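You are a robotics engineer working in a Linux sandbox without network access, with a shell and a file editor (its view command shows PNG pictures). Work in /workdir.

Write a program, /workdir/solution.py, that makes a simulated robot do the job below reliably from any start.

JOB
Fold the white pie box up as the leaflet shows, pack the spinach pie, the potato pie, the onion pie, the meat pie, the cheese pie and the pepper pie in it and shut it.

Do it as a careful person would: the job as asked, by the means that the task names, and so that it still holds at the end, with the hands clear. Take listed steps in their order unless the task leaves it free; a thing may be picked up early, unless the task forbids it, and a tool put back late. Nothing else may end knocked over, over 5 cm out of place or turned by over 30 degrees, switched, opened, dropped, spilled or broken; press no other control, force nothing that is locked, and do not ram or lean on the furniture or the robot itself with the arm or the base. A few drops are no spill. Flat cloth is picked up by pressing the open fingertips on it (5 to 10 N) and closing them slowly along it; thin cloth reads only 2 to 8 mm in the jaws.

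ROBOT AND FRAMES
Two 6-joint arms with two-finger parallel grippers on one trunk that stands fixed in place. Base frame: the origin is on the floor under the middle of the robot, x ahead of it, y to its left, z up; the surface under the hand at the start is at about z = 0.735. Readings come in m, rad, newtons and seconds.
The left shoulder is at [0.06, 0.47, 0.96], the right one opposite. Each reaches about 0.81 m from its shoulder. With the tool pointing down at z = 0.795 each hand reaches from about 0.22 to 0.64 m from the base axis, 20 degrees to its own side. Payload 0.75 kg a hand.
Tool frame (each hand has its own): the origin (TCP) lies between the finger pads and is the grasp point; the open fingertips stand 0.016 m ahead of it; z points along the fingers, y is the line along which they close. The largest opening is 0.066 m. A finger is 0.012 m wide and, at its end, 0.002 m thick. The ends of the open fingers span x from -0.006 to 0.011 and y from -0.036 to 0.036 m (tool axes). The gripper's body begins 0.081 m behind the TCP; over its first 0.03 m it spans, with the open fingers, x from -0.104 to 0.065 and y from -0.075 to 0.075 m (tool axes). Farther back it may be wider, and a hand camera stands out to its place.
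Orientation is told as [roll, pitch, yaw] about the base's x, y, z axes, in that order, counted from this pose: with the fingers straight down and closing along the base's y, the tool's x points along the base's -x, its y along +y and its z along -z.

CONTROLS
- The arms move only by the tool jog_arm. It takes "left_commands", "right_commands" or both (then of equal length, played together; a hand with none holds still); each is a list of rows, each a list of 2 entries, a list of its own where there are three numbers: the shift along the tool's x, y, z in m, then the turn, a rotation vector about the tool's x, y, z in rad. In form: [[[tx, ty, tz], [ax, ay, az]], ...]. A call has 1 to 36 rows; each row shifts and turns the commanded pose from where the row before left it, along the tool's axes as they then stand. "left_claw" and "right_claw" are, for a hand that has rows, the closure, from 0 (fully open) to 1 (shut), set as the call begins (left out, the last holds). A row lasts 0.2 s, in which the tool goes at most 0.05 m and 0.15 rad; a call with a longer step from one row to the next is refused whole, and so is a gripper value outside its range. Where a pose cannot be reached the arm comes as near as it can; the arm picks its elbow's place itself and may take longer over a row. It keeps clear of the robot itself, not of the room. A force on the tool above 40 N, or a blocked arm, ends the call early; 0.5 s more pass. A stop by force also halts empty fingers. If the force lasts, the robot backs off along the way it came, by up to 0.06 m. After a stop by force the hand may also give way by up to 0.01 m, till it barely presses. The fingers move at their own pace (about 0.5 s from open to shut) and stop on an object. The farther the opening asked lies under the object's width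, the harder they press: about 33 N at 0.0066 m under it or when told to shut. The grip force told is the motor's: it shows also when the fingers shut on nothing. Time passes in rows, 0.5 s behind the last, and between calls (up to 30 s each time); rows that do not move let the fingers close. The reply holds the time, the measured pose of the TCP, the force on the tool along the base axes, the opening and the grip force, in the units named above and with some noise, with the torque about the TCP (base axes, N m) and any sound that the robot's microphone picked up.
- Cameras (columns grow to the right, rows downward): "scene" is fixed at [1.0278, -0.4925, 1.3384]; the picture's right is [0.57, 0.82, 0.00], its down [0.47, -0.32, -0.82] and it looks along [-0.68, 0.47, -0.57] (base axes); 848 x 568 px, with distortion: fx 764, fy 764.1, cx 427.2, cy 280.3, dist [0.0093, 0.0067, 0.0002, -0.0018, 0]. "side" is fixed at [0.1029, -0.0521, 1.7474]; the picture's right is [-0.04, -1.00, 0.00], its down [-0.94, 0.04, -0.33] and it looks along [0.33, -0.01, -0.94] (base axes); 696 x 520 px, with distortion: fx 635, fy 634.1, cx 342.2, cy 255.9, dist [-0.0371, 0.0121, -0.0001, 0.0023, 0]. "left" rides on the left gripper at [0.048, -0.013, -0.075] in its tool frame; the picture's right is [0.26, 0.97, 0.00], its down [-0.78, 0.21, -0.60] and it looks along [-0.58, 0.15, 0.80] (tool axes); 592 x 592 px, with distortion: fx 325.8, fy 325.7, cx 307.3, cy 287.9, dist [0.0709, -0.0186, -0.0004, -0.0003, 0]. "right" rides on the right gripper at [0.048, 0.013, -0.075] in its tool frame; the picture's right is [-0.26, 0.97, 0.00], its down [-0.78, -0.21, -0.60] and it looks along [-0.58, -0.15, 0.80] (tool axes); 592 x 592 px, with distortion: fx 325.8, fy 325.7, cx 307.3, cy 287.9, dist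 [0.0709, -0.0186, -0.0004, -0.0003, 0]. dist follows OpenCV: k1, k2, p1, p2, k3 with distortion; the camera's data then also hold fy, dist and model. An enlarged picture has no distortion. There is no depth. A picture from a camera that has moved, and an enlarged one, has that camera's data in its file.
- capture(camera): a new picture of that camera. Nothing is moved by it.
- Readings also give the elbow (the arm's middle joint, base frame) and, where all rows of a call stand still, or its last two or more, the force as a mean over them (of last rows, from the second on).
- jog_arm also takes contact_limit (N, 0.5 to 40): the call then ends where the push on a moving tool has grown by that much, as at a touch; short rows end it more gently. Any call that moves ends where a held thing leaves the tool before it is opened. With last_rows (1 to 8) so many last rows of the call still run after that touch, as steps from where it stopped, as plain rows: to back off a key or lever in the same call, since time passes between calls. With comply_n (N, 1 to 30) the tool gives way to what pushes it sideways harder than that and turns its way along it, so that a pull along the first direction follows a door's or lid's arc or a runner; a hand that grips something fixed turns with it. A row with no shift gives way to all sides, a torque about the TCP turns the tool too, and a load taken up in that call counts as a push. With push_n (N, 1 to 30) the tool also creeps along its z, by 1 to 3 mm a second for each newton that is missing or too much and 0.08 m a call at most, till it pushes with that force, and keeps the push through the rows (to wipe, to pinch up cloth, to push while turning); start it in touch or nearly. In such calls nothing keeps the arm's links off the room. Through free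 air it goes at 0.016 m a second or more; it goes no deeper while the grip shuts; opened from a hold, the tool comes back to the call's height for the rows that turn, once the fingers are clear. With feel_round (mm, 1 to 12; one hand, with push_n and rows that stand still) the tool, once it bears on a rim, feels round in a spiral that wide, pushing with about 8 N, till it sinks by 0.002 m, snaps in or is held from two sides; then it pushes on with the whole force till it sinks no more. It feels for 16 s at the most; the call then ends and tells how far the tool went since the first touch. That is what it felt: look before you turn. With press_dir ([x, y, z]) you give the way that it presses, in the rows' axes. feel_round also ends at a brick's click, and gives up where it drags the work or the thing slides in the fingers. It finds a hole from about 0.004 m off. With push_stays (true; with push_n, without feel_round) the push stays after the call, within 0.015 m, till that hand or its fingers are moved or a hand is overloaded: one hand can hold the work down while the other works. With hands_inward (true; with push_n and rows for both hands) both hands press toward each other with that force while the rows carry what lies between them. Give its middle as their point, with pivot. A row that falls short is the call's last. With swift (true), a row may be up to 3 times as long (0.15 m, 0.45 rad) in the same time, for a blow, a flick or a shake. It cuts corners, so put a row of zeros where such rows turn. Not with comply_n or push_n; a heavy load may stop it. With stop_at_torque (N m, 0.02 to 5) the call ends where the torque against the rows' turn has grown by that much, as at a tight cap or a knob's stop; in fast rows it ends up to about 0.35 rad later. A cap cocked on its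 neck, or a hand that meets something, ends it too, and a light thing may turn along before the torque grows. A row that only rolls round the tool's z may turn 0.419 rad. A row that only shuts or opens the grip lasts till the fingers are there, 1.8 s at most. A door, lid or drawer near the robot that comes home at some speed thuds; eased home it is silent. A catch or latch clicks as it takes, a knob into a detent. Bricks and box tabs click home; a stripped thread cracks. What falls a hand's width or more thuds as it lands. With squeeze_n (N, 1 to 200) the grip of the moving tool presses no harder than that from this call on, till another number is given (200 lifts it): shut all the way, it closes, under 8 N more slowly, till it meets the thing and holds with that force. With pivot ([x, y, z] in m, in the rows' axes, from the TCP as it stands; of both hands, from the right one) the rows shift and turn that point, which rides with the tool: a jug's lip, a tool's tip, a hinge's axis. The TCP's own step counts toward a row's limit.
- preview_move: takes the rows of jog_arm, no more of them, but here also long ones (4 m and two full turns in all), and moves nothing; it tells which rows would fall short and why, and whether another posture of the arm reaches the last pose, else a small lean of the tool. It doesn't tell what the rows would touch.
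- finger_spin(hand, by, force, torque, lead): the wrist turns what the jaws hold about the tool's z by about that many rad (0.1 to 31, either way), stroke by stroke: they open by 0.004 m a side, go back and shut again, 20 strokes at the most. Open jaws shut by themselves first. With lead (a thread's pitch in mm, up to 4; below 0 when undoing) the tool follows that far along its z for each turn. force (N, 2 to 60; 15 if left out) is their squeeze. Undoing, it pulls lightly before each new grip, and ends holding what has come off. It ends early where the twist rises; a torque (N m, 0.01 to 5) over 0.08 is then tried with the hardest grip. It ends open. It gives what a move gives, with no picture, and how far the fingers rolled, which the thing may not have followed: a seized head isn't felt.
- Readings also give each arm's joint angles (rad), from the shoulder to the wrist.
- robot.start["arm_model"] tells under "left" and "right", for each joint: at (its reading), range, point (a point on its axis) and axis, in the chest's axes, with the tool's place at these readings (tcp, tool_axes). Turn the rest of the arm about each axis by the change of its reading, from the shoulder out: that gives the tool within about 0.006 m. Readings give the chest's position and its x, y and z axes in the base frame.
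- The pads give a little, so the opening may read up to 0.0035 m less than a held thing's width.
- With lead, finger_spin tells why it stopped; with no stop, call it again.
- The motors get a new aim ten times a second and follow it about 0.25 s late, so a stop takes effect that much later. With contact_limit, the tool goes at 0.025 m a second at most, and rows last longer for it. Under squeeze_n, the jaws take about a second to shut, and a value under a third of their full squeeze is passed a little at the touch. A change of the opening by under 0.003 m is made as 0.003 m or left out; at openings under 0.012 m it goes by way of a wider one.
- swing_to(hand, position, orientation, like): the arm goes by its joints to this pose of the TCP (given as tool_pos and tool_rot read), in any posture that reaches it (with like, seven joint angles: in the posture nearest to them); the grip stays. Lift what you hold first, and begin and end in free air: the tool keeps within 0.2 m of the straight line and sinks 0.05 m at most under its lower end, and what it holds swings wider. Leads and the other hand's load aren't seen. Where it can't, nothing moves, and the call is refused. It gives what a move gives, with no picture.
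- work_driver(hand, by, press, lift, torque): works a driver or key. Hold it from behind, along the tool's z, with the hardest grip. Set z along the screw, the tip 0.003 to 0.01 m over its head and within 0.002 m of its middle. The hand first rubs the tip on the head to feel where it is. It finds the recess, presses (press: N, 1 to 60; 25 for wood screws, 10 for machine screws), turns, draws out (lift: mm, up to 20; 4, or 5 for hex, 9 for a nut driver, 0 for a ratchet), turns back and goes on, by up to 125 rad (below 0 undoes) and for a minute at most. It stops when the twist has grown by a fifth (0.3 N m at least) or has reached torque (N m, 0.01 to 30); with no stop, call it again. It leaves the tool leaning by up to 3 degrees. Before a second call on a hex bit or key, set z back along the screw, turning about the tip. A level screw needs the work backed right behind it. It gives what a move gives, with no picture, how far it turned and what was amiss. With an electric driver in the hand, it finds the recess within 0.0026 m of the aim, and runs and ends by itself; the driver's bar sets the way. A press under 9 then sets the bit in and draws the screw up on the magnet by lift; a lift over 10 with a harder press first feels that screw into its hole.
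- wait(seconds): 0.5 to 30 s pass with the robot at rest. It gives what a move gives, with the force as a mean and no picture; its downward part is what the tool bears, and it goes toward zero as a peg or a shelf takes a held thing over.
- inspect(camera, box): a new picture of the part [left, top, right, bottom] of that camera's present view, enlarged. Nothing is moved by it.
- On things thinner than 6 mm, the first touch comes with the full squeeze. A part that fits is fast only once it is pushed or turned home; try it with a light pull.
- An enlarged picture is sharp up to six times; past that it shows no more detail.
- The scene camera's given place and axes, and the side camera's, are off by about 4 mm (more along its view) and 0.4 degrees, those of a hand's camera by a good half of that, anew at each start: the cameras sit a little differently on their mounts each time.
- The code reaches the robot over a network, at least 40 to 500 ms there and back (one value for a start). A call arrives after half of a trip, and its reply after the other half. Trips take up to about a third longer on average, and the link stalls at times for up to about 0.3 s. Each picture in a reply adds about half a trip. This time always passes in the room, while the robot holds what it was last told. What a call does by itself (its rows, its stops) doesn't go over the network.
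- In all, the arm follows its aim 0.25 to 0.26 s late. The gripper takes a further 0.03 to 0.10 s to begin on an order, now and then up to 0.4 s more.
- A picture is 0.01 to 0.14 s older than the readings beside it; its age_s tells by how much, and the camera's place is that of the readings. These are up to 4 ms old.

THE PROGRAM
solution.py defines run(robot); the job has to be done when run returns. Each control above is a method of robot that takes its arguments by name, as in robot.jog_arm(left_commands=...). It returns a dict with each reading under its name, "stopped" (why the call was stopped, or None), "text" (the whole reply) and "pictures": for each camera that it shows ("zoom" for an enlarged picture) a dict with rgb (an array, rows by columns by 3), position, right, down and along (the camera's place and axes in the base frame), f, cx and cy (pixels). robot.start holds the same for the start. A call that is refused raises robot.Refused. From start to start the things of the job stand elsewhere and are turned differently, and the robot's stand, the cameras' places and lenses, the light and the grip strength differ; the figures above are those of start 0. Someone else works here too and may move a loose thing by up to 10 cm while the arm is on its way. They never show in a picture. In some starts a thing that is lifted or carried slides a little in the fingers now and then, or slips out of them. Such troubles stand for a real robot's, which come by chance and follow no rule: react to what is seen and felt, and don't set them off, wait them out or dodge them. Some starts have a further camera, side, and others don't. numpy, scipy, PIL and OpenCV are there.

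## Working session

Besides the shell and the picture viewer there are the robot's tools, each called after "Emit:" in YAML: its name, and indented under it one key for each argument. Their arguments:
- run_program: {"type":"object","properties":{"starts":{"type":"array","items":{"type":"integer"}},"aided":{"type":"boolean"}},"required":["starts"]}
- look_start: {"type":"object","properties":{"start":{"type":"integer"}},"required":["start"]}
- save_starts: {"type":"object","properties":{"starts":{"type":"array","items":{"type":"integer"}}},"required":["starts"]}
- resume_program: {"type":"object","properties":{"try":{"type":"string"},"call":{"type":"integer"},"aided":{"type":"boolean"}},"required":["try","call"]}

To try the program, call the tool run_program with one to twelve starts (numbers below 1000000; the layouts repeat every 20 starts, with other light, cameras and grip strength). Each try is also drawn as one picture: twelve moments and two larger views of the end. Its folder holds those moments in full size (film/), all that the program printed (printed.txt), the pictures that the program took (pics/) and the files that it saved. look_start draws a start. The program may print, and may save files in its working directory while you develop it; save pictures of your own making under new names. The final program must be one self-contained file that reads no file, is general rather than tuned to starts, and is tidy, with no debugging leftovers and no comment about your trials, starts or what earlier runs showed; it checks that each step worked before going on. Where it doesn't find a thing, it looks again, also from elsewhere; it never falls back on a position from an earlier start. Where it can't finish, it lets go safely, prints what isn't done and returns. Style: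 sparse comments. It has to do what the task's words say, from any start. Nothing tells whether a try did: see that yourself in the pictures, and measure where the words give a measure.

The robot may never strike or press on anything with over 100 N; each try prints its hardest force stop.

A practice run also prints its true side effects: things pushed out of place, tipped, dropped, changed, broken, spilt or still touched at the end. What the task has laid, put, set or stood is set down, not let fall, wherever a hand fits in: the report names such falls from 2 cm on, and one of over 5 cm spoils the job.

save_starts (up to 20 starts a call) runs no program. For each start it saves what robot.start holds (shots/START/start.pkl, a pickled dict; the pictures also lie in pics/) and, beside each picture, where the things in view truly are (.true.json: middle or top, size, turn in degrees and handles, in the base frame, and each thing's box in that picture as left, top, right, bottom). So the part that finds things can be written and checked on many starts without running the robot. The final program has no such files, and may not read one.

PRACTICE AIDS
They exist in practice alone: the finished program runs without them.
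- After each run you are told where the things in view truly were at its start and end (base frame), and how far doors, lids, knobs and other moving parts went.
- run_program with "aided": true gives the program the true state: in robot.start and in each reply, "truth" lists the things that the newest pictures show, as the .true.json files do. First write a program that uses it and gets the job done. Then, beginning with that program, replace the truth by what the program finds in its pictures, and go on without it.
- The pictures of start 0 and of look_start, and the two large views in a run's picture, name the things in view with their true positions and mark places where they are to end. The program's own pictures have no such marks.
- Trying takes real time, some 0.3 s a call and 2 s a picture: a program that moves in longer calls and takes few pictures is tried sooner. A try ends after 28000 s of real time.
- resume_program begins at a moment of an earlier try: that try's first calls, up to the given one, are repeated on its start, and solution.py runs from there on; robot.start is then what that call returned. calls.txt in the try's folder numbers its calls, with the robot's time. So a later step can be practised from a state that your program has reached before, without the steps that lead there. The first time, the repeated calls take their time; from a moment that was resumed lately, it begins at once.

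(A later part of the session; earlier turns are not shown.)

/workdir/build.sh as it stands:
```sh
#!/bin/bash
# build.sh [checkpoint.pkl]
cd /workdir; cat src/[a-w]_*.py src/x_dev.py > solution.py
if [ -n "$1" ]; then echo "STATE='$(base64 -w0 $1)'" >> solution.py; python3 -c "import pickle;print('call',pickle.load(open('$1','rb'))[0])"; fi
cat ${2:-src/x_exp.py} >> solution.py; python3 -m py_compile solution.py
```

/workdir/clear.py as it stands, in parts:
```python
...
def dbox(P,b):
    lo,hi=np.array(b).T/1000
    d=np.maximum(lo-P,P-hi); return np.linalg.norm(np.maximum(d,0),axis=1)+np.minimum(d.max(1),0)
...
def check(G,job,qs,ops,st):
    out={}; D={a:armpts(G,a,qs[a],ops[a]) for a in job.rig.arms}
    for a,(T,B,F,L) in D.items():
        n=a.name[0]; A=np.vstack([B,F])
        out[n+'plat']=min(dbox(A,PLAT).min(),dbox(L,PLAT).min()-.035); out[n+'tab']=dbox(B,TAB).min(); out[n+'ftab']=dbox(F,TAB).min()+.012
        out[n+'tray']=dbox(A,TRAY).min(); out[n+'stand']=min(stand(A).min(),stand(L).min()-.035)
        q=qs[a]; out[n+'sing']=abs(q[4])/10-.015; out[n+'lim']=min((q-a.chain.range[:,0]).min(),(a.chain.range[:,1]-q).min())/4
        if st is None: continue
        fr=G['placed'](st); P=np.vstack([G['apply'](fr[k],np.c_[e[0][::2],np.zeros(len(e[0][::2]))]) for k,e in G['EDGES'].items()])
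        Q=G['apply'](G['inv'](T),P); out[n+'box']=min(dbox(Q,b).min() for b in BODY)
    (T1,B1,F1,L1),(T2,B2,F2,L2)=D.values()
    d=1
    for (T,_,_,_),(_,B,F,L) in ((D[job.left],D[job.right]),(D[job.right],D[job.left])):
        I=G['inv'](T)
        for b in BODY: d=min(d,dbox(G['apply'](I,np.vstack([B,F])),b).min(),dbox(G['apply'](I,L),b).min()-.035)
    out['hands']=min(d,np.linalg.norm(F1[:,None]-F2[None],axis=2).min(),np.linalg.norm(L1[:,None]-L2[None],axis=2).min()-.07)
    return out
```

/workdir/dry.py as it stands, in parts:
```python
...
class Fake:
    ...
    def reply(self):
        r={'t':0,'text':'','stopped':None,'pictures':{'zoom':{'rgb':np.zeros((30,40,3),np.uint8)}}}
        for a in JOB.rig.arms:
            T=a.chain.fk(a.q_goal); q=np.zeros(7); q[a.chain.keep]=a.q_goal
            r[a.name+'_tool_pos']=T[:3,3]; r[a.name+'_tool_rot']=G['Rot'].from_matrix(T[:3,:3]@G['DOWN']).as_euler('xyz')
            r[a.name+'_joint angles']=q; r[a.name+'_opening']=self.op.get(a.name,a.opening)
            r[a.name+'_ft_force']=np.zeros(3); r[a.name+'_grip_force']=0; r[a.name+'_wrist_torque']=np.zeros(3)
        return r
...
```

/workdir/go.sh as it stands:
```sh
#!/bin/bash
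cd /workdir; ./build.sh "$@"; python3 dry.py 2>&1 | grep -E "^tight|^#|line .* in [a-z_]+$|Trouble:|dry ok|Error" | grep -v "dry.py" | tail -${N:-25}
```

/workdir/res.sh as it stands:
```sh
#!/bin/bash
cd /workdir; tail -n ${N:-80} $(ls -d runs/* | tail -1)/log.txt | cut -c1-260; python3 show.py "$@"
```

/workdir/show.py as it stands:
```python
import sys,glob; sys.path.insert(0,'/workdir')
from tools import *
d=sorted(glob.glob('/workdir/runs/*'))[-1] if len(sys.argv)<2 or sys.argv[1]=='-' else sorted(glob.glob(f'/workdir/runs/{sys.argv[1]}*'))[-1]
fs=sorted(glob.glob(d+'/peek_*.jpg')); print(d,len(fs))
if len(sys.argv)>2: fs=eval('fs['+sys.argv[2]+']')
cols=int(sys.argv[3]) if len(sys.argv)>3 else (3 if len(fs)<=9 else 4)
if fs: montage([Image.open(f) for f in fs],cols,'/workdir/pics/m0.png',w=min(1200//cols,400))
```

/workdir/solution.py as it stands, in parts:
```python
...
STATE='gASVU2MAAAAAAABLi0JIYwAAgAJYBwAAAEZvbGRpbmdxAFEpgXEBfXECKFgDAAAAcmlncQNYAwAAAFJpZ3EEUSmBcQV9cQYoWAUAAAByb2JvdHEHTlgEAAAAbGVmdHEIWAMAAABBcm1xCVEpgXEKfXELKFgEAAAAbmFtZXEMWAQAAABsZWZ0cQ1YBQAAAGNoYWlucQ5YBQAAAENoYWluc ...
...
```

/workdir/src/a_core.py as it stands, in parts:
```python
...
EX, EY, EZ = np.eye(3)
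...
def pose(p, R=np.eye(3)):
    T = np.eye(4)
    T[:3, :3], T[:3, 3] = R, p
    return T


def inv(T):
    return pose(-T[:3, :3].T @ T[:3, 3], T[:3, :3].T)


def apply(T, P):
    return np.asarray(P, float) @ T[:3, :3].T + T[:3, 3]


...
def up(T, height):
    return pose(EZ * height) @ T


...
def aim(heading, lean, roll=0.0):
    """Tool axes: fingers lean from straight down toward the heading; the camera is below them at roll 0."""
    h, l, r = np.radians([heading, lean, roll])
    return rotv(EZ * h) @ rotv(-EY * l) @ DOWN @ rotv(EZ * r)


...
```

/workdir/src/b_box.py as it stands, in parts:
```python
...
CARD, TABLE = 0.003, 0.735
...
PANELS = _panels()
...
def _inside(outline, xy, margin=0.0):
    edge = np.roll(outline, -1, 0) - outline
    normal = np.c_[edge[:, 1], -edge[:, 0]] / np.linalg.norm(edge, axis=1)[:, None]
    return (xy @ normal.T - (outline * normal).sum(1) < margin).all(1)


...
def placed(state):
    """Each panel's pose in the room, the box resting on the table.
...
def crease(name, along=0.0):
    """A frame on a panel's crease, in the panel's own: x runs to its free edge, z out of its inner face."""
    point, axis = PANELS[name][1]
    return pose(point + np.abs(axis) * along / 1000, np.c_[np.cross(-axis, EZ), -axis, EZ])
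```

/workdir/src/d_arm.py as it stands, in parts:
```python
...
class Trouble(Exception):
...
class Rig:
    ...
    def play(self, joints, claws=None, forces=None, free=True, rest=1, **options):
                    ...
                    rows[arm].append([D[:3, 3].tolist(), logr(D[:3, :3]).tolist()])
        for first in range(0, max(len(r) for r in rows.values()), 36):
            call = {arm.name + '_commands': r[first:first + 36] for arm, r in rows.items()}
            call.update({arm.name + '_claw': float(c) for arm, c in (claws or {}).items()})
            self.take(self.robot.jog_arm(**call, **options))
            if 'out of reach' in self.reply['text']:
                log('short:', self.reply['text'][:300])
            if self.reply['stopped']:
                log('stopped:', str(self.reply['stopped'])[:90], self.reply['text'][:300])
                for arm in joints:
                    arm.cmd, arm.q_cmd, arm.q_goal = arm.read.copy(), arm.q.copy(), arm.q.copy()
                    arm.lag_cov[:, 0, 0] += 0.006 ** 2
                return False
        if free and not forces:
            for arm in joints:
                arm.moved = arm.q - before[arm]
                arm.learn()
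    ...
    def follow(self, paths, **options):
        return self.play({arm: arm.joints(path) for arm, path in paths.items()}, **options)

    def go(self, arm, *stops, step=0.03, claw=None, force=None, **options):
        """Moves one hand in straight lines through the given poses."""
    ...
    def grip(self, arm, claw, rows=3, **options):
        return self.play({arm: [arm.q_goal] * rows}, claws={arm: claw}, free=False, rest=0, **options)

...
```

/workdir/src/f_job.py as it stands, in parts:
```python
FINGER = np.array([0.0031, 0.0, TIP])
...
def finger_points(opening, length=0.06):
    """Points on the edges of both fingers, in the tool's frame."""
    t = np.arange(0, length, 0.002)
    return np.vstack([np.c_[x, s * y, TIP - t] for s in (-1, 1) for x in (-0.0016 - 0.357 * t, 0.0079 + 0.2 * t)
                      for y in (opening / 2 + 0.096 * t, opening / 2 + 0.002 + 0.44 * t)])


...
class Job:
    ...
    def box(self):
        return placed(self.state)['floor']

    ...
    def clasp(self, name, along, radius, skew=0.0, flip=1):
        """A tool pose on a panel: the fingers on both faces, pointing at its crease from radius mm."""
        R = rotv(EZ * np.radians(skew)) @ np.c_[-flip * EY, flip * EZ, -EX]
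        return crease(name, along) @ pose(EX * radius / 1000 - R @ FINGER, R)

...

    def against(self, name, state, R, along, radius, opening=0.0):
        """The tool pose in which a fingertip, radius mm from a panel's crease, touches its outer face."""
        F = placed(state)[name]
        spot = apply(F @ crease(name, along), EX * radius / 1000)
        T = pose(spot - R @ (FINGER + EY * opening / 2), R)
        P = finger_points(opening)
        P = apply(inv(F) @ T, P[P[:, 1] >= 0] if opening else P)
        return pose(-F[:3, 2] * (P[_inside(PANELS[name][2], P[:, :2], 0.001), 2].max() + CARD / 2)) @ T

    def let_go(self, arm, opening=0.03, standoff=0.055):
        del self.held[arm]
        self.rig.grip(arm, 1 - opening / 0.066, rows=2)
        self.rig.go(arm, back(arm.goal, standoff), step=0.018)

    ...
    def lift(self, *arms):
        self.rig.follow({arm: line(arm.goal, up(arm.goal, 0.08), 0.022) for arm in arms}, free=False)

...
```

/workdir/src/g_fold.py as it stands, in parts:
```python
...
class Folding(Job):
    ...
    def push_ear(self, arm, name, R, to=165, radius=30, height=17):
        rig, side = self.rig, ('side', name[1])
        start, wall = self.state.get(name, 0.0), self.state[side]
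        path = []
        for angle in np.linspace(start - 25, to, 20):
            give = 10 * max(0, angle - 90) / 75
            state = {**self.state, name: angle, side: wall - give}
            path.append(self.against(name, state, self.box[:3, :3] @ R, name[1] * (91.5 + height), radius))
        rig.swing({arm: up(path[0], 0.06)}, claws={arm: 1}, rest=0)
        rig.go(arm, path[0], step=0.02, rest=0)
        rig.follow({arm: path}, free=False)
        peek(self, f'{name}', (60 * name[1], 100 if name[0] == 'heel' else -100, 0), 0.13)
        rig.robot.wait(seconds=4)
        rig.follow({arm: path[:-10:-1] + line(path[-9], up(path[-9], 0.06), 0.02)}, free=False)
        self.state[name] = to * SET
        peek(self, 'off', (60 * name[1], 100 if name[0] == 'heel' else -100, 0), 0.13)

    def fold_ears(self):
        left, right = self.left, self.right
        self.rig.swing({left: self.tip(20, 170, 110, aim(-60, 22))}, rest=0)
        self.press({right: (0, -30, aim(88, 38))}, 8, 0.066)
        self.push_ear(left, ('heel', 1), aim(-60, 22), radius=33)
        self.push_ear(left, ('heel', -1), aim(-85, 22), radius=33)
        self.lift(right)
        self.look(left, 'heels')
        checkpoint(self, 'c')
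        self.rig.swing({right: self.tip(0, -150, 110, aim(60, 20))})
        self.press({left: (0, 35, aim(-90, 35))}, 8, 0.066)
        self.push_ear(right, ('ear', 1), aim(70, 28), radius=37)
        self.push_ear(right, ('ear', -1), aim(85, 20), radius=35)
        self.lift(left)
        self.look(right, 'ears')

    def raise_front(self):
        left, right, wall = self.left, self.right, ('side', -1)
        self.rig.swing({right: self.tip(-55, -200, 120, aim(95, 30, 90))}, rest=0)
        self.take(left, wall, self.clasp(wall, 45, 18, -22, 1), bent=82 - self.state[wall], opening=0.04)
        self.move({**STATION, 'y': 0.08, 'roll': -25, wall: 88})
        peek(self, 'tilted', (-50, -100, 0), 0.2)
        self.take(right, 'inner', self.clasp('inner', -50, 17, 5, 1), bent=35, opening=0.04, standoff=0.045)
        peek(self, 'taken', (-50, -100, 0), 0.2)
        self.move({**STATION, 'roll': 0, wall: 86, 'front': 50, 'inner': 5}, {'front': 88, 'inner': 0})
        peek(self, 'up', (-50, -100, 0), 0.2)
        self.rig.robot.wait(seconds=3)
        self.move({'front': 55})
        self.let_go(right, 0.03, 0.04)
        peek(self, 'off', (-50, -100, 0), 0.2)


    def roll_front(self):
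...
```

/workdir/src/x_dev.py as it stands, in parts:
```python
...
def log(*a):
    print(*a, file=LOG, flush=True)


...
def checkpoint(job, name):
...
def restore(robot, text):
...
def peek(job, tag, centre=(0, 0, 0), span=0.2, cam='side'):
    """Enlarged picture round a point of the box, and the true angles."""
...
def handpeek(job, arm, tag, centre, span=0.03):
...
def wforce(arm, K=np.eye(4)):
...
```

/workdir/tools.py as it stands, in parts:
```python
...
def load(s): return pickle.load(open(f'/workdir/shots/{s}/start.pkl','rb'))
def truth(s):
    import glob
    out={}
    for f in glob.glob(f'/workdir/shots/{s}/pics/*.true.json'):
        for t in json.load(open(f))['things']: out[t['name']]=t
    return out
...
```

View /workdir/pics/m0.png

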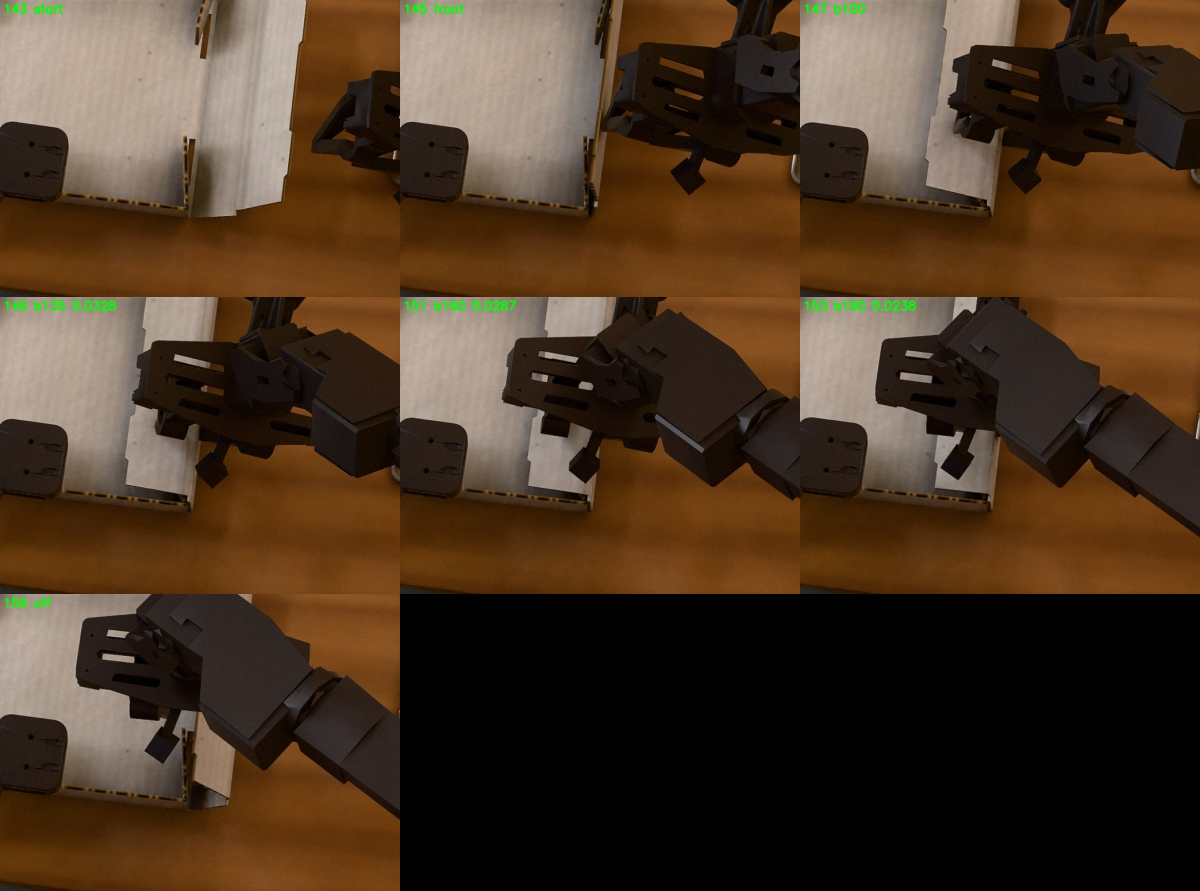

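```bash
cd /workdir
python3 - <<'E'
s=open('src/g_fold.py').read()
s=s.replace('''        self.push_ear(right, ('ear', 1), aim(70, 28), radius=37)
        self.push_ear(right, ('ear', -1), aim(85, 20), radius=35)
''','''        self.push_ear(right, ('ear', 1), aim(70, 28), 142, radius=37)
        self.square(right, ('side', 1), aim(70, 28))
        self.push_ear(right, ('ear', -1), aim(85, 20), 142, radius=35)
''')
s=s.replace('''    def fold_ears(self):
''','''    def square(self, arm, name, R):
        start, end = (self.against(name, {**self.state, name: angle}, self.box[:3, :3] @ R, -70, 22) for angle in (55, 97))
        self.rig.go(arm, up(start, 0.05), start, step=0.025, rest=0)
        self.rig.go(arm, end, step=0.006, free=False)
        peek(self, 'square', (60 * name[1], -100, 0), 0.13)
        self.rig.go(arm, start, up(start, 0.05), step=0.02, free=False, rest=0)
        self.state[name] = 82

    def fold_ears(self):
''')
s=s.replace('''        checkpoint(self, 'c')
''','''        checkpoint(self, 'c')

    def fold_front_ears(self):
        left, right = self.left, self.right
''')
s=s.replace("give = 10 * max(0, angle - 90) / 75","give = 4 * max(0, angle - 90) / 75")
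s=s.replace("wall: 86, 'front': 50","wall: 91, 'front': 50")
open('src/g_fold.py','w').write(s)
E
cat > src/x_exp.py <<'E'


def experiment(robot):
    job = restore(robot, STATE); job.__class__ = Folding; rig = job.rig
    job.fold_front_ears()
    checkpoint(job, 'd')
    job.raise_front()
    checkpoint(job, 'e')
    job.look(job.right, 'front raised')
    job.roll_front()
    checkpoint(job, 'f')
    rig.grip(job.right, 0.6); job.lift(job.right)
    peek(job, 'off', (-30, -100, 0), 0.15)
E
./go.sh runs/041_start13/ck_c.pkl
```

```text
call 99
tight push_ear:838 fold_front_ears:868 {'rstand': -8}
tight push_ear:839 fold_front_ears:868 {'rstand': -8}
tight square:848 fold_front_ears:869 {'rftab': 2, 'rstand': -2}
tight square:849 fold_front_ears:869 {'rftab': 6, 'rstand': 3}
tight square:851 fold_front_ears:869 {'rftab': 2, 'rstand': -2}
tight push_ear:838 fold_front_ears:870 {'rplat': 3}
tight push_ear:839 fold_front_ears:870 {'rplat': 3}
tight roll_front:899 experiment:1124 {'rtray': 9}
tight roll_front:907 experiment:1124 {'rbox': 9}
tight roll_front:907 experiment:1124 {'rbox': 11}
tight roll_front:907 experiment:1124 {'hands': 0}
tight experiment:1126 {'hands': 0}
tight lift:769 experiment:1126 {'hands': 0}
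dry ok 37 calls 286 rows
```

Emit:
resume_program:
  try: "041_start13"
  call: 99
  aided: true

```text
start 13: the program ran to its end; ended at 302 s after 60 calls; force stops 3, the hardest at 51 N; side effects: pie box left side is still touched; picture: runs/045_start13/film.png
truly, at the start (base frame, m): white pie box middle [0.437, 0.024, 0.736], turned -1.0 degrees; spinach pie middle [0.407, -0.229, 0.75], turned -99.0 degrees; white pie box inside top [0.437, 0.026, 0.738], turned -1.0 degrees; potato pie middle [0.487, -0.234, 0.75], turned -90.0 degrees; onion pie middle [0.567, -0.239, 0.75], turned -81.0 degrees; meat pie middle [0.406, -0.31, 0.75], turned -99.0 degrees; cheese pie middle [0.486, -0.314, 0.75], turned -90.0 degrees; pepper pie middle [0.566, -0.319, 0.75], turned -81.0 degrees; pierced wind cover middle [0.432, -0.455, 0.77], turned -90.0 degrees; baking tray middle [0.488, -0.274, 0.739], turned -93.0 degrees; bowl grommet middle [0.337, -0.45, 0.755], turned -90.0 degrees; brass shaft sleeve middle [0.332, -0.53, 0.775], turned -90.0 degrees; clay pipe bowl middle [0.412, -0.555, 0.772], turned -90.0 degrees; white pie box inner wall middle [0.433, -0.143, 0.736], turned to 0.0 degrees (shut 90.0, open 0.0); white pie box left side middle [0.323, 0.027, 0.736], turned to 0.0 degrees (shut 90.0, open 0.0); white pie box wall top middle [0.433, -0.119, 0.736], turned to 0.0 degrees (shut 90.0, open 0.0)
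truly, at the end (base frame, m): white pie box middle [0.42, 0.061, 0.737], turned 0.0 degrees; spinach pie middle [0.407, -0.229, 0.75], turned -99.0 degrees; white pie box inside top [0.42, 0.062, 0.738], turned 0.0 degrees; potato pie middle [0.487, -0.234, 0.75], turned -90.0 degrees; onion pie middle [0.567, -0.239, 0.75], turned -81.0 degrees; meat pie middle [0.406, -0.31, 0.75], turned -99.0 degrees; cheese pie middle [0.486, -0.314, 0.75], turned -90.0 degrees; pepper pie middle [0.566, -0.319, 0.75], turned -81.0 degrees; white pie box left side middle [0.328, 0.061, 0.758], turned to 88.9 degrees (shut 90.0, open 0.0); white pie box left back ear middle [0.353, 0.154, 0.758], turned to 90.8 degrees (shut 90.0, open 0.0); white pie box inner wall middle [0.419, -0.076, 0.765], turned to 5.9 degrees (shut 90.0, open 0.0); white pie box left front ear middle [0.327, -0.059, 0.758], turned to -1.2 degrees (shut 90.0, open 0.0); white pie box front wall middle [0.419, -0.058, 0.737], turned to 1.3 degrees (shut 90.0, open 0.0); white pie box wall top middle [0.419, -0.079, 0.741], turned to 91.2 degrees (shut 90.0, open 0.0); white pie box back wall middle [0.42, 0.179, 0.737], turned to -0.1 degrees (shut 90.0, open 0.0); white pie box right front ear middle [0.488, -0.036, 0.762], turned to 83.3 degrees (shut 90.0, open 0.0)
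truly, parts that move: white pie box inner wall turns from 90 (shut) to 0 (open) degrees: 0 at the start, 0 to 17.6 on the way, 5.9 at the end; white pie box left side turns from 90 (shut) to 0 (open) degrees: 0 at the start, 0 to 92.3 on the way, 88.9 at the end; white pie box wall top turns from 90 (shut) to 0 (open) degrees: 0 at the start, 0 to 156.6 on the way, 91.2 at the end; white pie box left front ear turns from 90 (shut) to 0 (open) degrees: -0.9 at the start, -1.2 to -0.9 on the way, -1.2 at the end; white pie box front wall turns from 90 (shut) to 0 (open) degrees: 0.6 at the start, -0.3 to 2.9 on the way, 1.3 at the end; white pie box back wall turns from 90 (shut) to 0 (open) degrees: -0.6 at the start, -0.6 to 6.2 on the way, -0.1 at the end; white pie box right back ear turns from 90 (shut) to 0 (open) degrees: -0.8 at the start, -0.8 to 169.5 on the way, 83.8 at the end; white pie box left back ear turns from 90 (shut) to 0 (open) degrees: -0.6 at the start, -0.6 to 157.8 on the way, 90.8 at the end
```

```bash
cd /workdir && ./res.sh
```

```text
@ 107 ('ear', 1) heel-=91 side-=70 ear+=143 heel+=99 side+=78 x=415.0 y=53.0 yaw=-1.1 z 0 tilt 0
@ 110 off heel-=91 side-=70 ear+=83 heel+=99 side+=78 x=415.0 y=53.0 yaw=-1.1 z 0 tilt 0
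@ 113 square heel-=91 side-=70 ear+=83 heel+=99 side+=92 x=415.0 y=53.0 yaw=-1.1 z 0 tilt 0
stopped: stopped in row 5 (right hand): the force on the tool passed its limit at 40 N (the reading t: 230.2
left_tool_pos: [0.4111, 0.0895, 0.757]
left_tool_rot: [-0.031, -0.611, -1.519]
left_ft_force: [-1.8, 2.9, 3.8]
left_wrist_torque: [0.01, -0.02, 0.08]
left_opening: 0.0658
left_grip_force: 0.0
left_joint angles: [0.648, 0.721, 0.0, 1.7, 1.018, 0.569, -1.723]
left_elbow: [0.254, 0.3229, 1.145
@ 118 ('ear', -1) heel-=91 ear+=94 heel+=86 side+=84 x=356.0 y=94.0 yaw=-38.7 z 1 tilt 0
@ 121 off heel-=91 ear+=83 heel+=85 side+=84 x=356.0 y=94.0 yaw=-38.2 z 1 tilt 0
look 123 ears x=356.0 y=94.0 yaw=-38.2 heel+=84 heel-=91 ear+=83 side+=81 side-=70 0
CHECKPOINT d 123
look 126 take ('side', -1) x=356.0 y=94.0 yaw=-38.2 heel+=84 heel-=91 ear+=83 side+=81 side-=70 0
take ('side', -1) 0.002
@ 130 tilted heel-=91 side-=89 heel+=84 side+=81 x=414.0 y=91.0 yaw=0.0 z -5 tilt 23
look 132 take inner x=415.0 y=91.0 yaw=1.0 roll=-23 heel+=84 heel-=91 ear+=83 side+=81 side-=89 0
take inner 0.002
@ 135 taken heel-=91 back=2 top=15 inner=18 front=3 side-=89 ear+=83 x=414.0 y=91.0 yaw=1.0 z -4 tilt 24
@ 137 up heel-=91 back=6 top=84 inner=6 front=3 side-=92 ear+=83 x=423.0 y=61.0 yaw=2.0 z 14 tilt 7
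@ 142 off heel-=91 top=47 inner=6 side-=89 ear+=83 x=418.0 y=60.0 yaw=-0.8 z -1 tilt 0
CHECKPOINT e 142
look 143 front raised x=418.0 y=60.0 yaw=-0.8 top=47 inner=6 heel+=84 heel-=91 ear+=83 side+=81 side-=89 0
stopped: stopped in row 7 (right hand): the force on the tool passed its limit at 49 N (the reading t: 288.2
left_tool_pos: [0.3259, 0.1017, 0.7818]
left_tool_rot: [-0.009, -0.395, -1.539]
left_ft_force: [-3.1, 2.5, 0.8]
left_wrist_torque: [-0.5, -0.13, 0.08]
left_opening: 0.0017
left_grip_force: 33.1
left_joint angles: [0.833, 0.508, 0.0, 1.92, 0.581, 0.485, -1.197]
left_elbow: [0.1932, 0.3228, 1
@ 146 start heel-=91 top=47 inner=6 side-=89 ear+=83 x=418.0 y=60.0 yaw=-0.8 z 1 tilt 0
stopped: stopped in row 2 (right hand): the force on the tool passed its limit at 51 N (the reading t: 289.4
left_tool_pos: [0.3262, 0.1019, 0.7817]
left_tool_rot: [-0.007, -0.391, -1.545]
left_ft_force: [-1.4, 1.1, 0.7]
left_wrist_torque: [-0.11, -0.13, 0.09]
left_opening: 0.0017
left_grip_force: 32.9
left_joint angles: [0.833, 0.508, 0.0, 1.918, 0.576, 0.485, -1.196]
left_elbow: [0.1932, 0.3228,
@ 148 front heel-=91 top=47 inner=6 side-=89 ear+=83 x=418.0 y=59.0 yaw=-0.8 z 1 tilt 0
@ 150 b100 heel-=91 top=142 inner=14 side-=89 ear+=92 x=420.0 y=62.0 yaw=0.0 z 1 tilt 0
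@ 152 b135 0.0293 heel-=91 top=153 inner=13 side-=89 ear+=100 x=421.0 y=62.0 yaw=0.0 z 1 tilt 0
@ 154 b160 0.02 heel-=91 top=154 inner=12 side-=89 ear+=101 x=420.0 y=62.0 yaw=0.0 z 1 tilt 0
@ 156 b180 0.0 heel-=91 top=157 inner=12 side-=89 ear+=104 x=420.0 y=61.0 yaw=0.0 z 1 tilt 0
0.0
CHECKPOINT f 156
@ 159 off heel-=91 top=91 inner=6 side-=89 ear+=83 x=420.0 y=61.0 yaw=0.0 z 1 tilt 0
/workdir/runs/045_start13 16
```

```bash
cd /workdir && sed -n 110,120p runs/045_start13/calls.txt | cut -c1-400; python3 show.py - 1:7
```

```text
110 224.0 s inspect
111 225.9 s jog_arm
112 228.6 s jog_arm
113 228.7 s inspect
114 230.2 s jog_arm
115 233.8 s jog_arm
116 235.2 s jog_arm
117 240.1 s jog_arm
118 240.2 s inspect
119 244.8 s wait
120 248.1 s jog_arm
/workdir/runs/045_start13 16
```

View /workdir/pics/m0.png

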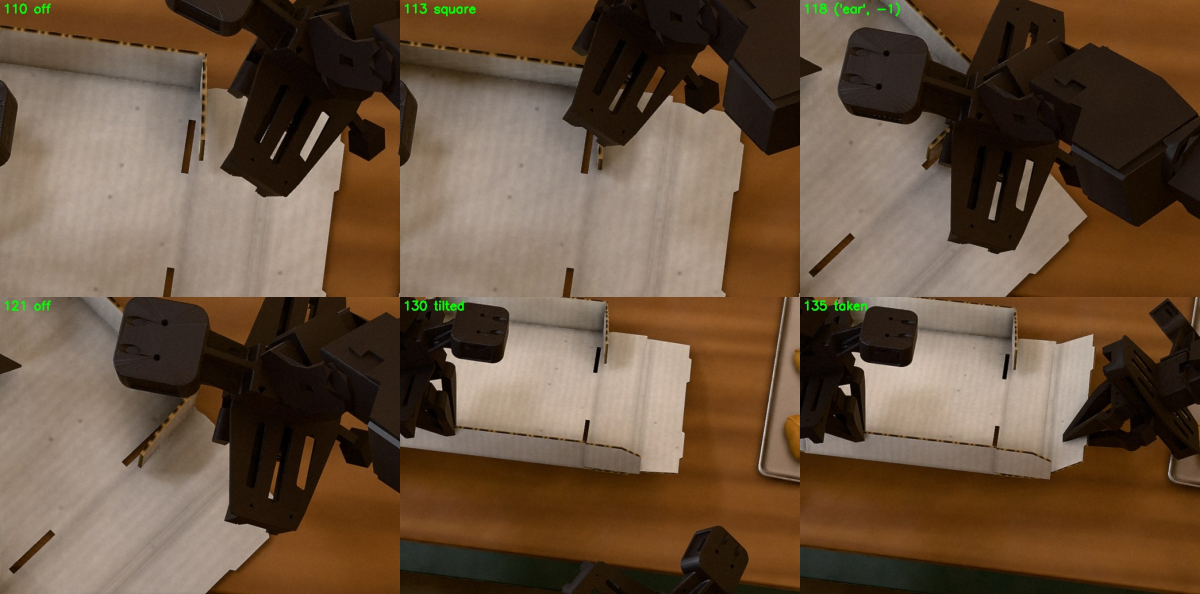

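```bash
cd /workdir && python3 - <<'E'
s=open('src/g_fold.py').read()
s=s.replace('''        start, end = (self.against(name, {**self.state, name: angle}, self.box[:3, :3] @ R, -70, 22) for angle in (55, 97))
''','''        end = self.against(name, {**self.state, name: 97}, self.box[:3, :3] @ R, -70, 24)
        start = pose(self.box[:3, 0] * name[1] * 0.028) @ end
''').replace("np.linspace(start - 25, to, 20)","np.linspace(start - 18, to, 18)")
open('src/g_fold.py','w').write(s)
s=open('src/d_arm.py').read()
s=s.replace("log('stopped:', str(self.reply['stopped'])[:90], self.reply['text'][:300])","log('stopped:', str(self.reply['stopped'])[:120])\n                if 'force' in str(self.reply['stopped']) and 'contact_limit' not in options:\n                    raise Trouble('a hand ran into something')")
open('src/d_arm.py','w').write(s)
s=open('clear.py').read()
s=s.replace("out[n+'ftab']=dbox(F,TAB).min()+.012","d=dbox(F,TAB).min(); out[n+'FINGERTABLE']=d if d<.002 else 1")
open('clear.py','w').write(s)
E
./go.sh runs/041_start13/ck_c.pkl
```

```text
call 99
tight push_ear:840 fold_front_ears:871 {'rFINGERTABLE': 1, 'rstand': -1}
tight push_ear:841 fold_front_ears:871 {'rFINGERTABLE': 1, 'rstand': -1}
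tight push_ear:840 fold_front_ears:873 {'rplat': 8}
tight push_ear:841 fold_front_ears:873 {'rplat': 8}
tight roll_front:902 experiment:1127 {'rtray': 9}
tight roll_front:910 experiment:1127 {'rbox': 9}
tight roll_front:910 experiment:1127 {'rbox': 11}
tight roll_front:910 experiment:1127 {'hands': 0}
tight experiment:1129 {'hands': 0}
tight lift:771 experiment:1129 {'hands': 0}
dry ok 37 calls 274 rows
```

```bash
cd /workdir && python3 - <<'E'
s=open('src/f_job.py').read()
a=s.index("    def against("); b=s.index("    def let_go(")
s=s[:a]+'''    def against(self, name, state, R, along, radius, opening=0.0, level=False):
        """The tool pose in which a fingertip, radius mm from a panel's crease, touches its outer face."""
        F = placed(state)[name]
        spot = apply(F @ crease(name, along), EX * radius / 1000)
        T = pose(spot - R @ (FINGER + EY * opening / 2), R)
        fingers = finger_points(opening)
        fingers = fingers[fingers[:, 1] >= 0] if opening else fingers
        way = F[:3, 2] * [1, 1, not level]
        for _ in range(3):
            P = apply(inv(F) @ T, fingers)
            depth = P[_inside(PANELS[name][2], P[:, :2], 0.001), 2].max(initial=-0.004) + CARD / 2
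            T = pose(-way * depth / (way @ way)) @ T
        return T

'''+s[b:]
open('src/f_job.py','w').write(s)
s=open('src/g_fold.py').read()
s=s.replace("name[1] * (91.5 + height), radius))","name[1] * (91.5 + height), radius, level=True))").replace("R, -70, 24)","R, -70, 22, level=True)")
s=s.replace("self.clasp(wall, 45, 18, -22, 1)","self.clasp(wall, 52, 18, -28, 1)")
open('src/g_fold.py','w').write(s)
E
./go.sh runs/041_start13/ck_c.pkl
```

```text
call 99
tight push_ear:845 fold_front_ears:876 {'rstand': 5}
tight push_ear:846 fold_front_ears:876 {'rstand': 5}
tight push_ear:845 fold_front_ears:878 {'rplat': 10}
tight push_ear:846 fold_front_ears:878 {'rplat': 10}
tight take:743 raise_front:885 {'lsing': 9}
tight take:744 raise_front:885 {'lsing': 9}
tight roll_front:907 experiment:1132 {'rtray': 9}
tight roll_front:915 experiment:1132 {'rbox': 9}
tight roll_front:915 experiment:1132 {'rbox': 11}
dry ok 37 calls 276 rows
```

Emit:
resume_program:
  try: "041_start13"
  call: 99
  aided: true

```text
start 13: the program ran to its end; ended at 296 s after 60 calls; force stops 0; side effects: pie box left side is still touched; picture: runs/046_start13/film.png
truly, at the start (base frame, m): white pie box middle [0.437, 0.024, 0.736], turned -1.0 degrees; spinach pie middle [0.407, -0.229, 0.75], turned -99.0 degrees; white pie box inside top [0.437, 0.026, 0.738], turned -1.0 degrees; potato pie middle [0.487, -0.234, 0.75], turned -90.0 degrees; onion pie middle [0.567, -0.239, 0.75], turned -81.0 degrees; meat pie middle [0.406, -0.31, 0.75], turned -99.0 degrees; cheese pie middle [0.486, -0.314, 0.75], turned -90.0 degrees; pepper pie middle [0.566, -0.319, 0.75], turned -81.0 degrees; pierced wind cover middle [0.432, -0.455, 0.77], turned -90.0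 degrees; baking tray middle [0.488, -0.274, 0.739], turned -93.0 degrees; bowl grommet middle [0.337, -0.45, 0.755], turned -90.0 degrees; brass shaft sleeve middle [0.332, -0.53, 0.775], turned -90.0 degrees; clay pipe bowl middle [0.412, -0.555, 0.772], turned -90.0 degrees; white pie box inner wall middle [0.433, -0.143, 0.736], turned to 0.0 degrees (shut 90.0, open 0.0); white pie box left side middle [0.323, 0.027, 0.736], turned to 0.0 degrees (shut 90.0, open 0.0); white pie box wall top middle [0.433, -0.119, 0.736], turned to 0.0 degrees (shut 90.0, open 0.0)
truly, at the end (base frame, m): white pie box middle [0.41, 0.059, 0.737], turned -1.0 degrees; spinach pie middle [0.407, -0.229, 0.75], turned -99.0 degrees; white pie box inside top [0.41, 0.061, 0.738], turned -1.0 degrees; potato pie middle [0.487, -0.234, 0.75], turned -90.0 degrees; onion pie middle [0.567, -0.239, 0.75], turned -81.0 degrees; meat pie middle [0.406, -0.31, 0.75], turned -99.0 degrees; cheese pie middle [0.486, -0.314, 0.75], turned -90.0 degrees; pepper pie middle [0.566, -0.319, 0.75], turned -81.0 degrees; white pie box left back ear middle [0.345, 0.153, 0.758], turned to 91.1 degrees (shut 90.0, open 0.0); white pie box left side middle [0.319, 0.061, 0.758], turned to 89.8 degrees (shut 90.0, open 0.0); white pie box inner wall middle [0.409, -0.046, 0.789], turned to 62.5 degrees (shut 90.0, open 0.0); white pie box wall top middle [0.408, -0.064, 0.774], turned to 34.3 degrees (shut 90.0, open 0.0); white pie box left front ear middle [0.344, -0.034, 0.759], turned to 87.0 degrees (shut 90.0, open 0.0); white pie box front wall middle [0.409, -0.051, 0.754], turned to 51.4 degrees (shut 90.0, open 0.0); white pie box back wall middle [0.412, 0.178, 0.737], turned to 0.2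 degrees (shut 90.0, open 0.0); white pie box right front ear middle [0.477, -0.038, 0.762], turned to 82.4 degrees (shut 90.0, open 0.0)
truly, parts that move: white pie box inner wall turns from 90 (shut) to 0 (open) degrees: 0 at the start, 0 to 114.7 on the way, 62.5 at the end; white pie box left side turns from 90 (shut) to 0 (open) degrees: 0 at the start, 0 to 90.6 on the way, 89.8 at the end; white pie box wall top turns from 90 (shut) to 0 (open) degrees: 0 at the start, 0 to 65.1 on the way, 34.3 at the end; white pie box left back ear turns from 90 (shut) to 0 (open) degrees: 91.2 at the start, 91.1 to 91.2 on the way, 91.1 at the end; white pie box back wall turns from 90 (shut) to 0 (open) degrees: -0 at the start, -0.4 to 0.8 on the way, 0.2 at the end; white pie box right side turns from 90 (shut) to 0 (open) degrees: 72.5 at the start, 72.5 to 90.8 on the way, 81.3 at the end; white pie box front wall turns from 90 (shut) to 0 (open) degrees: 0.6 at the start, 0.5 to 91.4 on the way, 51.4 at the end; white pie box right back ear turns from 90 (shut) to 0 (open) degrees: 98.9 at the start, 98.8 to 99.4 on the way, 98.8 at the end
```

```bash
cd /workdir && ./res.sh - -8:
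```

```text
@ 107 ('ear', 1) heel-=91 side-=70 ear+=142 heel+=99 side+=78 x=415.0 y=53.0 yaw=-1.1 z 0 tilt 0
@ 110 off heel-=91 side-=70 ear+=82 heel+=99 side+=78 x=415.0 y=53.0 yaw=-1.1 z 0 tilt 0
@ 113 square heel-=91 side-=70 ear+=82 heel+=99 side+=91 x=415.0 y=53.0 yaw=-1.1 z 0 tilt 0
@ 118 ('ear', -1) heel-=91 side-=81 ear-=148 heel+=99 side+=81 x=415.0 y=54.0 yaw=-1.1 z 0 tilt 0
@ 121 off heel-=91 side-=76 ear-=86 heel+=99 side+=81 x=415.0 y=54.0 yaw=-1.1 z 0 tilt 0
look 123 ears x=413.0 y=55.0 yaw=-1.1 ear-=86 heel+=99 heel-=91 ear+=82 side+=81 side-=76 0
CHECKPOINT d 123
look 126 take ('side', -1) x=413.0 y=55.0 yaw=-1.1 ear-=86 heel+=99 heel-=91 ear+=82 side+=81 side-=76 0
take ('side', -1) 0.0017
@ 130 tilted heel-=91 side-=88 ear-=86 heel+=99 x=412.0 y=89.0 yaw=1.0 z -4 tilt 24
look 132 take inner x=412.0 y=89.0 yaw=1.0 roll=-24 ear-=86 heel+=99 heel-=91 ear+=82 side+=81 side-=88 0
take inner 0.002
@ 135 taken heel-=91 top=12 inner=15 front=10 side-=87 ear-=86 ear+=82 x=412.0 y=90.0 yaw=1.0 z -6 tilt 25
@ 137 up heel-=91 top=5 inner=7 front=77 side-=91 ear-=89 ear+=86 x=412.0 y=60.0 yaw=0.0 z -1 tilt 0
@ 142 off heel-=91 inner=4 front=41 side-=90 ear-=87 ear+=82 x=411.0 y=59.0 yaw=0.0 z -2 tilt 0
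CHECKPOINT e 142
look 143 front raised x=411.0 y=59.0 yaw=0.0 front=41 inner=4 ear-=87 heel+=99 heel-=91 ear+=82 side+=81 side-=90 0
@ 146 start heel-=91 inner=4 front=41 side-=90 ear-=86 ear+=82 x=410.0 y=59.0 yaw=0.0 z 0 tilt 0
@ 148 front heel-=91 top=4 inner=6 front=85 side-=90 ear-=89 ear+=88 x=410.0 y=59.0 yaw=0.0 z 0 tilt 0
@ 150 b100 heel-=91 top=60 inner=23 front=91 side-=89 ear-=108 ear+=100 x=410.0 y=59.0 yaw=0.0 z 0 tilt 0
@ 152 b135 0.0313 heel-=91 top=61 inner=39 front=91 side-=90 ear-=102 ear+=98 x=411.0 y=60.0 yaw=0.0 z 0 tilt 0
stopped: stopped in row 4 (right hand): the held thing left the tool; the commanded pose is now the measured one
@ 154 b160 0.0206 heel-=91 top=55 inner=94 front=88 side-=90 ear-=90 ear+=89 x=412.0 y=62.0 yaw=0.3 z 0 tilt 0
@ 156 b180 0.0081 heel-=91 top=65 inner=115 front=90 side-=90 ear-=90 ear+=90 x=412.0 y=61.0 yaw=0.0 z 0 tilt 0
0.0081
CHECKPOINT f 156
@ 159 off heel-=91 top=34 inner=62 front=51 side-=90 ear-=87 ear+=82 x=410.0 y=59.0 yaw=-1.1 z 1 tilt 0
/workdir/runs/046_start13 16
```

```bash
cd /workdir && python3 - <<'E'
import json,glob
from tools import *
t=truth(13)
for k,v in t.items():
    if 'box' in k: print({a:b for a,b in v.items() if a not in('box',)})
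import pickle
d=pickle.load(open(sorted(glob.glob('runs/046_start13/snap*'))[-1],'rb')); print(d['truth'])
E
ls runs/046_start13/pics | tail -5
```

```text
{'name': 'white pie box', 'centre': [0.437, 0.024, 0.736], 'size': [0.183, 0.193, 0.003], 'yaw': -1.0, 'tilt': 0, 'foot_top_z': [0.735, 0.738]}
{'name': 'white pie box inside', 'top': [0.437, 0.026, 0.738], 'size': [0.156, 0.156], 'yaw': -1.0}
{'name': 'white pie box inner wall', 'centre': [0.433, -0.143, 0.736], 'handles': [[0.433, -0.156, 0.736]], 'moves': 'turns', 'axis': [-1.0, 0.02, 0.0], 'pivot': [0.433, -0.122, 0.736], 'now': 0.0, 'shut_open': [90.0, 0.0]}
{'name': 'white pie box left side', 'centre': [0.323, 0.027, 0.736], 'moves': 'turns', 'axis': [0.02, 1.0, 0.0], 'pivot': [0.345, 0.026, 0.736], 'now': 0.0, 'shut_open': [90.0, 0.0]}
{'name': 'white pie box wall top', 'centre': [0.433, -0.119, 0.736], 'moves': 'turns', 'axis': [-1.0, 0.02, 0.0], 'pivot': [0.434, -0.115, 0.736], 'now': 0.0, 'shut_open': [90.0, 0.0]}
{'name': 'white pie box', 'centre': [0.411, 0.059, 0.736], 'size': [0.183, 0.193, 0.003], 'yaw': 0.0, 'tilt': 0, 'foot_top_z': [0.735, 0.738], 'n': 143}
191_zoom.png
193_zoom.json
193_zoom.png
196_zoom.json
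196_zoom.png
```

View /workdir/pics/m0.png

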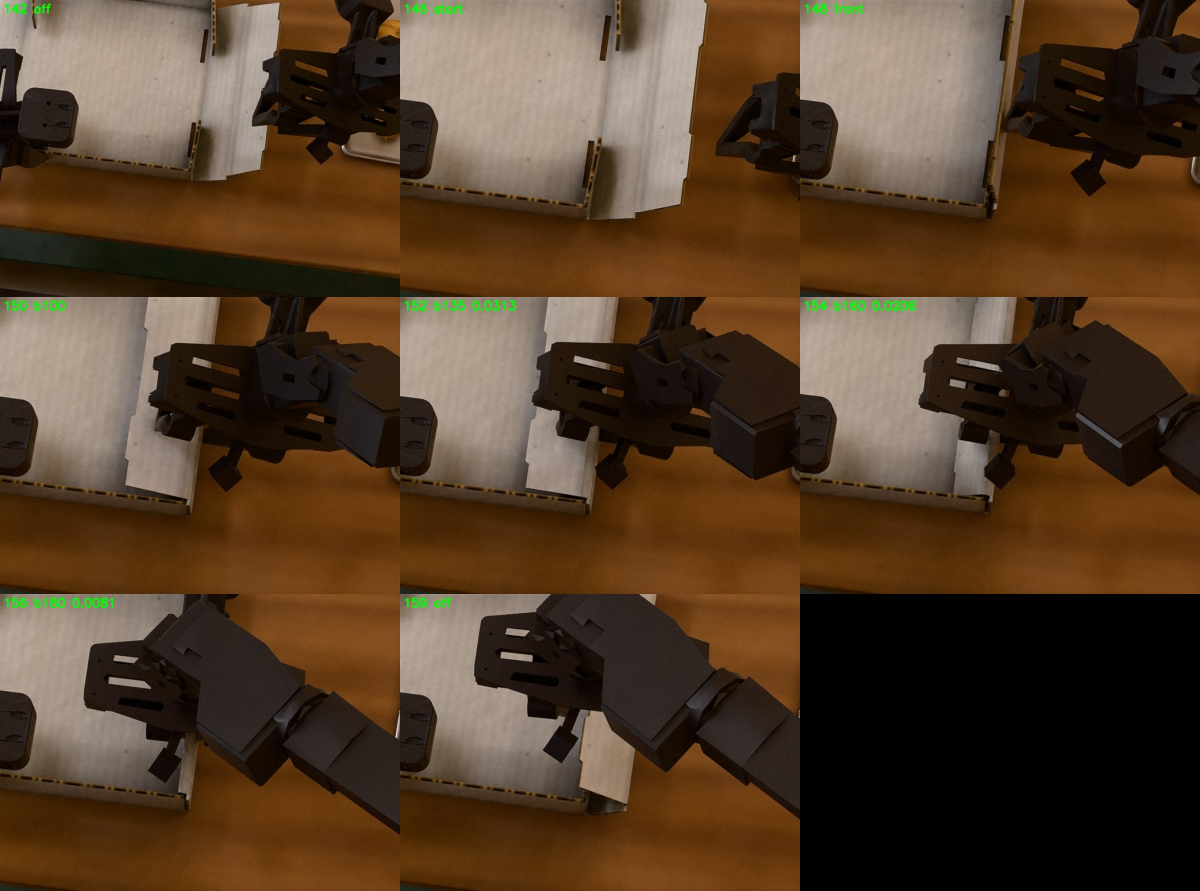

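```bash
cd /workdir && cat > src/x_exp.py <<'E'


def experiment(robot):
    job = self = restore(robot, STATE); job.__class__ = Folding; rig = job.rig
    job.look(job.right, 'front raised')
    arm, left = self.right, self.left

    def push(front, bend, lean, opening, radius=27):
        state = {**self.state, 'front': front, 'top': bend / 2, 'inner': bend / 2}
        return self.against('inner', state, self.box[:3, :3] @ aim(90, lean, 90), -40, radius, opening)
    rig.follow({left: [left.goal] * 2}, forces={left: -8 * EZ})
    start = push(self.state['front'] - 4, 0, 40, 0.04, 36)
    start = pose(self.box[:3, :3] @ [0, -0.012, 0]) @ start
    rig.go(arm, up(start, 0.05), start, claw=1 - 0.04 / 0.066)
    path = [push(f, 0, 40 - (f - 40) / 10, 0.04, 36 - (f - 40) / 5.5) for f in np.linspace(self.state['front'], 90, 6)]
    rig.follow({arm: path}, free=False)
    checkpoint(job, 'up')
    for b in (15, 30, 45, 60, 80, 100):
        rig.follow({arm: [push(90, b, 35 - b / 20, 0.04)] * 2}, free=False)
        handpeek(job, left, f'b{b}', (-55, -90, 30), 0.055)
        log(wforce(arm))
E
./go.sh runs/046_start13/ck_e.pkl
```

```text
call 142
tight experiment:1136 {'rtray': 11}
dry ok 9 calls 33 rows
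```

Emit:
resume_program:
  try: "046_start13"
  call: 142
  aided: true

```text
start 13: the program ran to its end; ended at 292 s after 17 calls; force stops 0; side effects: pie box inner is still touched; pie box left side is still touched; picture: runs/047_start13/film.png
truly, at the start (base frame, m): white pie box middle [0.437, 0.024, 0.736], turned -1.0 degrees; spinach pie middle [0.407, -0.229, 0.75], turned -99.0 degrees; white pie box inside top [0.437, 0.026, 0.738], turned -1.0 degrees; potato pie middle [0.487, -0.234, 0.75], turned -90.0 degrees; onion pie middle [0.567, -0.239, 0.75], turned -81.0 degrees; meat pie middle [0.406, -0.31, 0.75], turned -99.0 degrees; cheese pie middle [0.486, -0.314, 0.75], turned -90.0 degrees; pepper pie middle [0.566, -0.319, 0.75], turned -81.0 degrees; pierced wind cover middle [0.432, -0.455, 0.77], turned -90.0 degrees; baking tray middle [0.488, -0.274, 0.739], turned -93.0 degrees; bowl grommet middle [0.337, -0.45, 0.755], turned -90.0 degrees; brass shaft sleeve middle [0.332, -0.53, 0.775], turned -90.0 degrees; clay pipe bowl middle [0.412, -0.555, 0.772], turned -90.0 degrees; white pie box inner wall middle [0.433, -0.143, 0.736], turned to 0.0 degrees (shut 90.0, open 0.0); white pie box left side middle [0.323, 0.027, 0.736], turned to 0.0 degrees (shut 90.0, open 0.0); white pie box wall top middle [0.433, -0.119, 0.736], turned to 0.0 degrees (shut 90.0, open 0.0)
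truly, at the end (base frame, m): white pie box middle [0.41, 0.06, 0.736], turned 0.0 degrees; spinach pie middle [0.407, -0.229, 0.75], turned -99.0 degrees; white pie box inside top [0.41, 0.061, 0.738], turned 0.0 degrees; potato pie middle [0.487, -0.234, 0.75], turned -90.0 degrees; onion pie middle [0.567, -0.239, 0.75], turned -81.0 degrees; meat pie middle [0.406, -0.31, 0.75], turned -99.0 degrees; cheese pie middle [0.486, -0.314, 0.75], turned -90.0 degrees; pepper pie middle [0.566, -0.319, 0.75], turned -81.0 degrees; white pie box wall top middle [0.41, -0.033, 0.781], turned to 57.9 degrees (shut 90.0, open 0.0); white pie box inner wall middle [0.41, -0.009, 0.784], turned to 26.6 degrees (shut 90.0, open 0.0); white pie box left back ear middle [0.344, 0.153, 0.758], turned to 91.1 degrees (shut 90.0, open 0.0); white pie box left front ear middle [0.344, -0.023, 0.758], turned to 111.0 degrees (shut 90.0, open 0.0); white pie box front wall middle [0.41, -0.036, 0.758], turned to 91.5 degrees (shut 90.0, open 0.0); white pie box left side middle [0.319, 0.06, 0.758], turned to 89.5 degrees (shut 90.0, open 0.0); white pie box right front ear middle [0.478, -0.029, 0.761], turned to 99.8 degrees (shut 90.0, open 0.0); white pie box back wall middle [0.411, 0.178, 0.736], turned to 0.0 degrees (shut 90.0, open 0.0)
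truly, parts that move: white pie box inner wall turns from 90 (shut) to 0 (open) degrees: 0 at the start, 0 to 26.6 on the way, 26.6 at the end; white pie box left side turns from 90 (shut) to 0 (open) degrees: 0 at the start, 0 to 90.6 on the way, 89.5 at the end; white pie box wall top turns from 90 (shut) to 0 (open) degrees: 0 at the start, 0 to 57.9 on the way, 57.9 at the end; white pie box left back ear turns from 90 (shut) to 0 (open) degrees: 91.2 at the start, 91.1 to 91.2 on the way, 91.1 at the end; white pie box back wall turns from 90 (shut) to 0 (open) degrees: -0 at the start, -0.4 to 0.8 on the way, 0 at the end; white pie box right side turns from 90 (shut) to 0 (open) degrees: 72.5 at the start, 72.5 to 90.8 on the way, 81.3 at the end; white pie box front wall turns from 90 (shut) to 0 (open) degrees: 0.6 at the start, 0.5 to 91.6 on the way, 91.5 at the end; white pie box right back ear turns from 90 (shut) to 0 (open) degrees: 98.9 at the start, 98.8 to 99.4 on the way, 98.8 at the end
```

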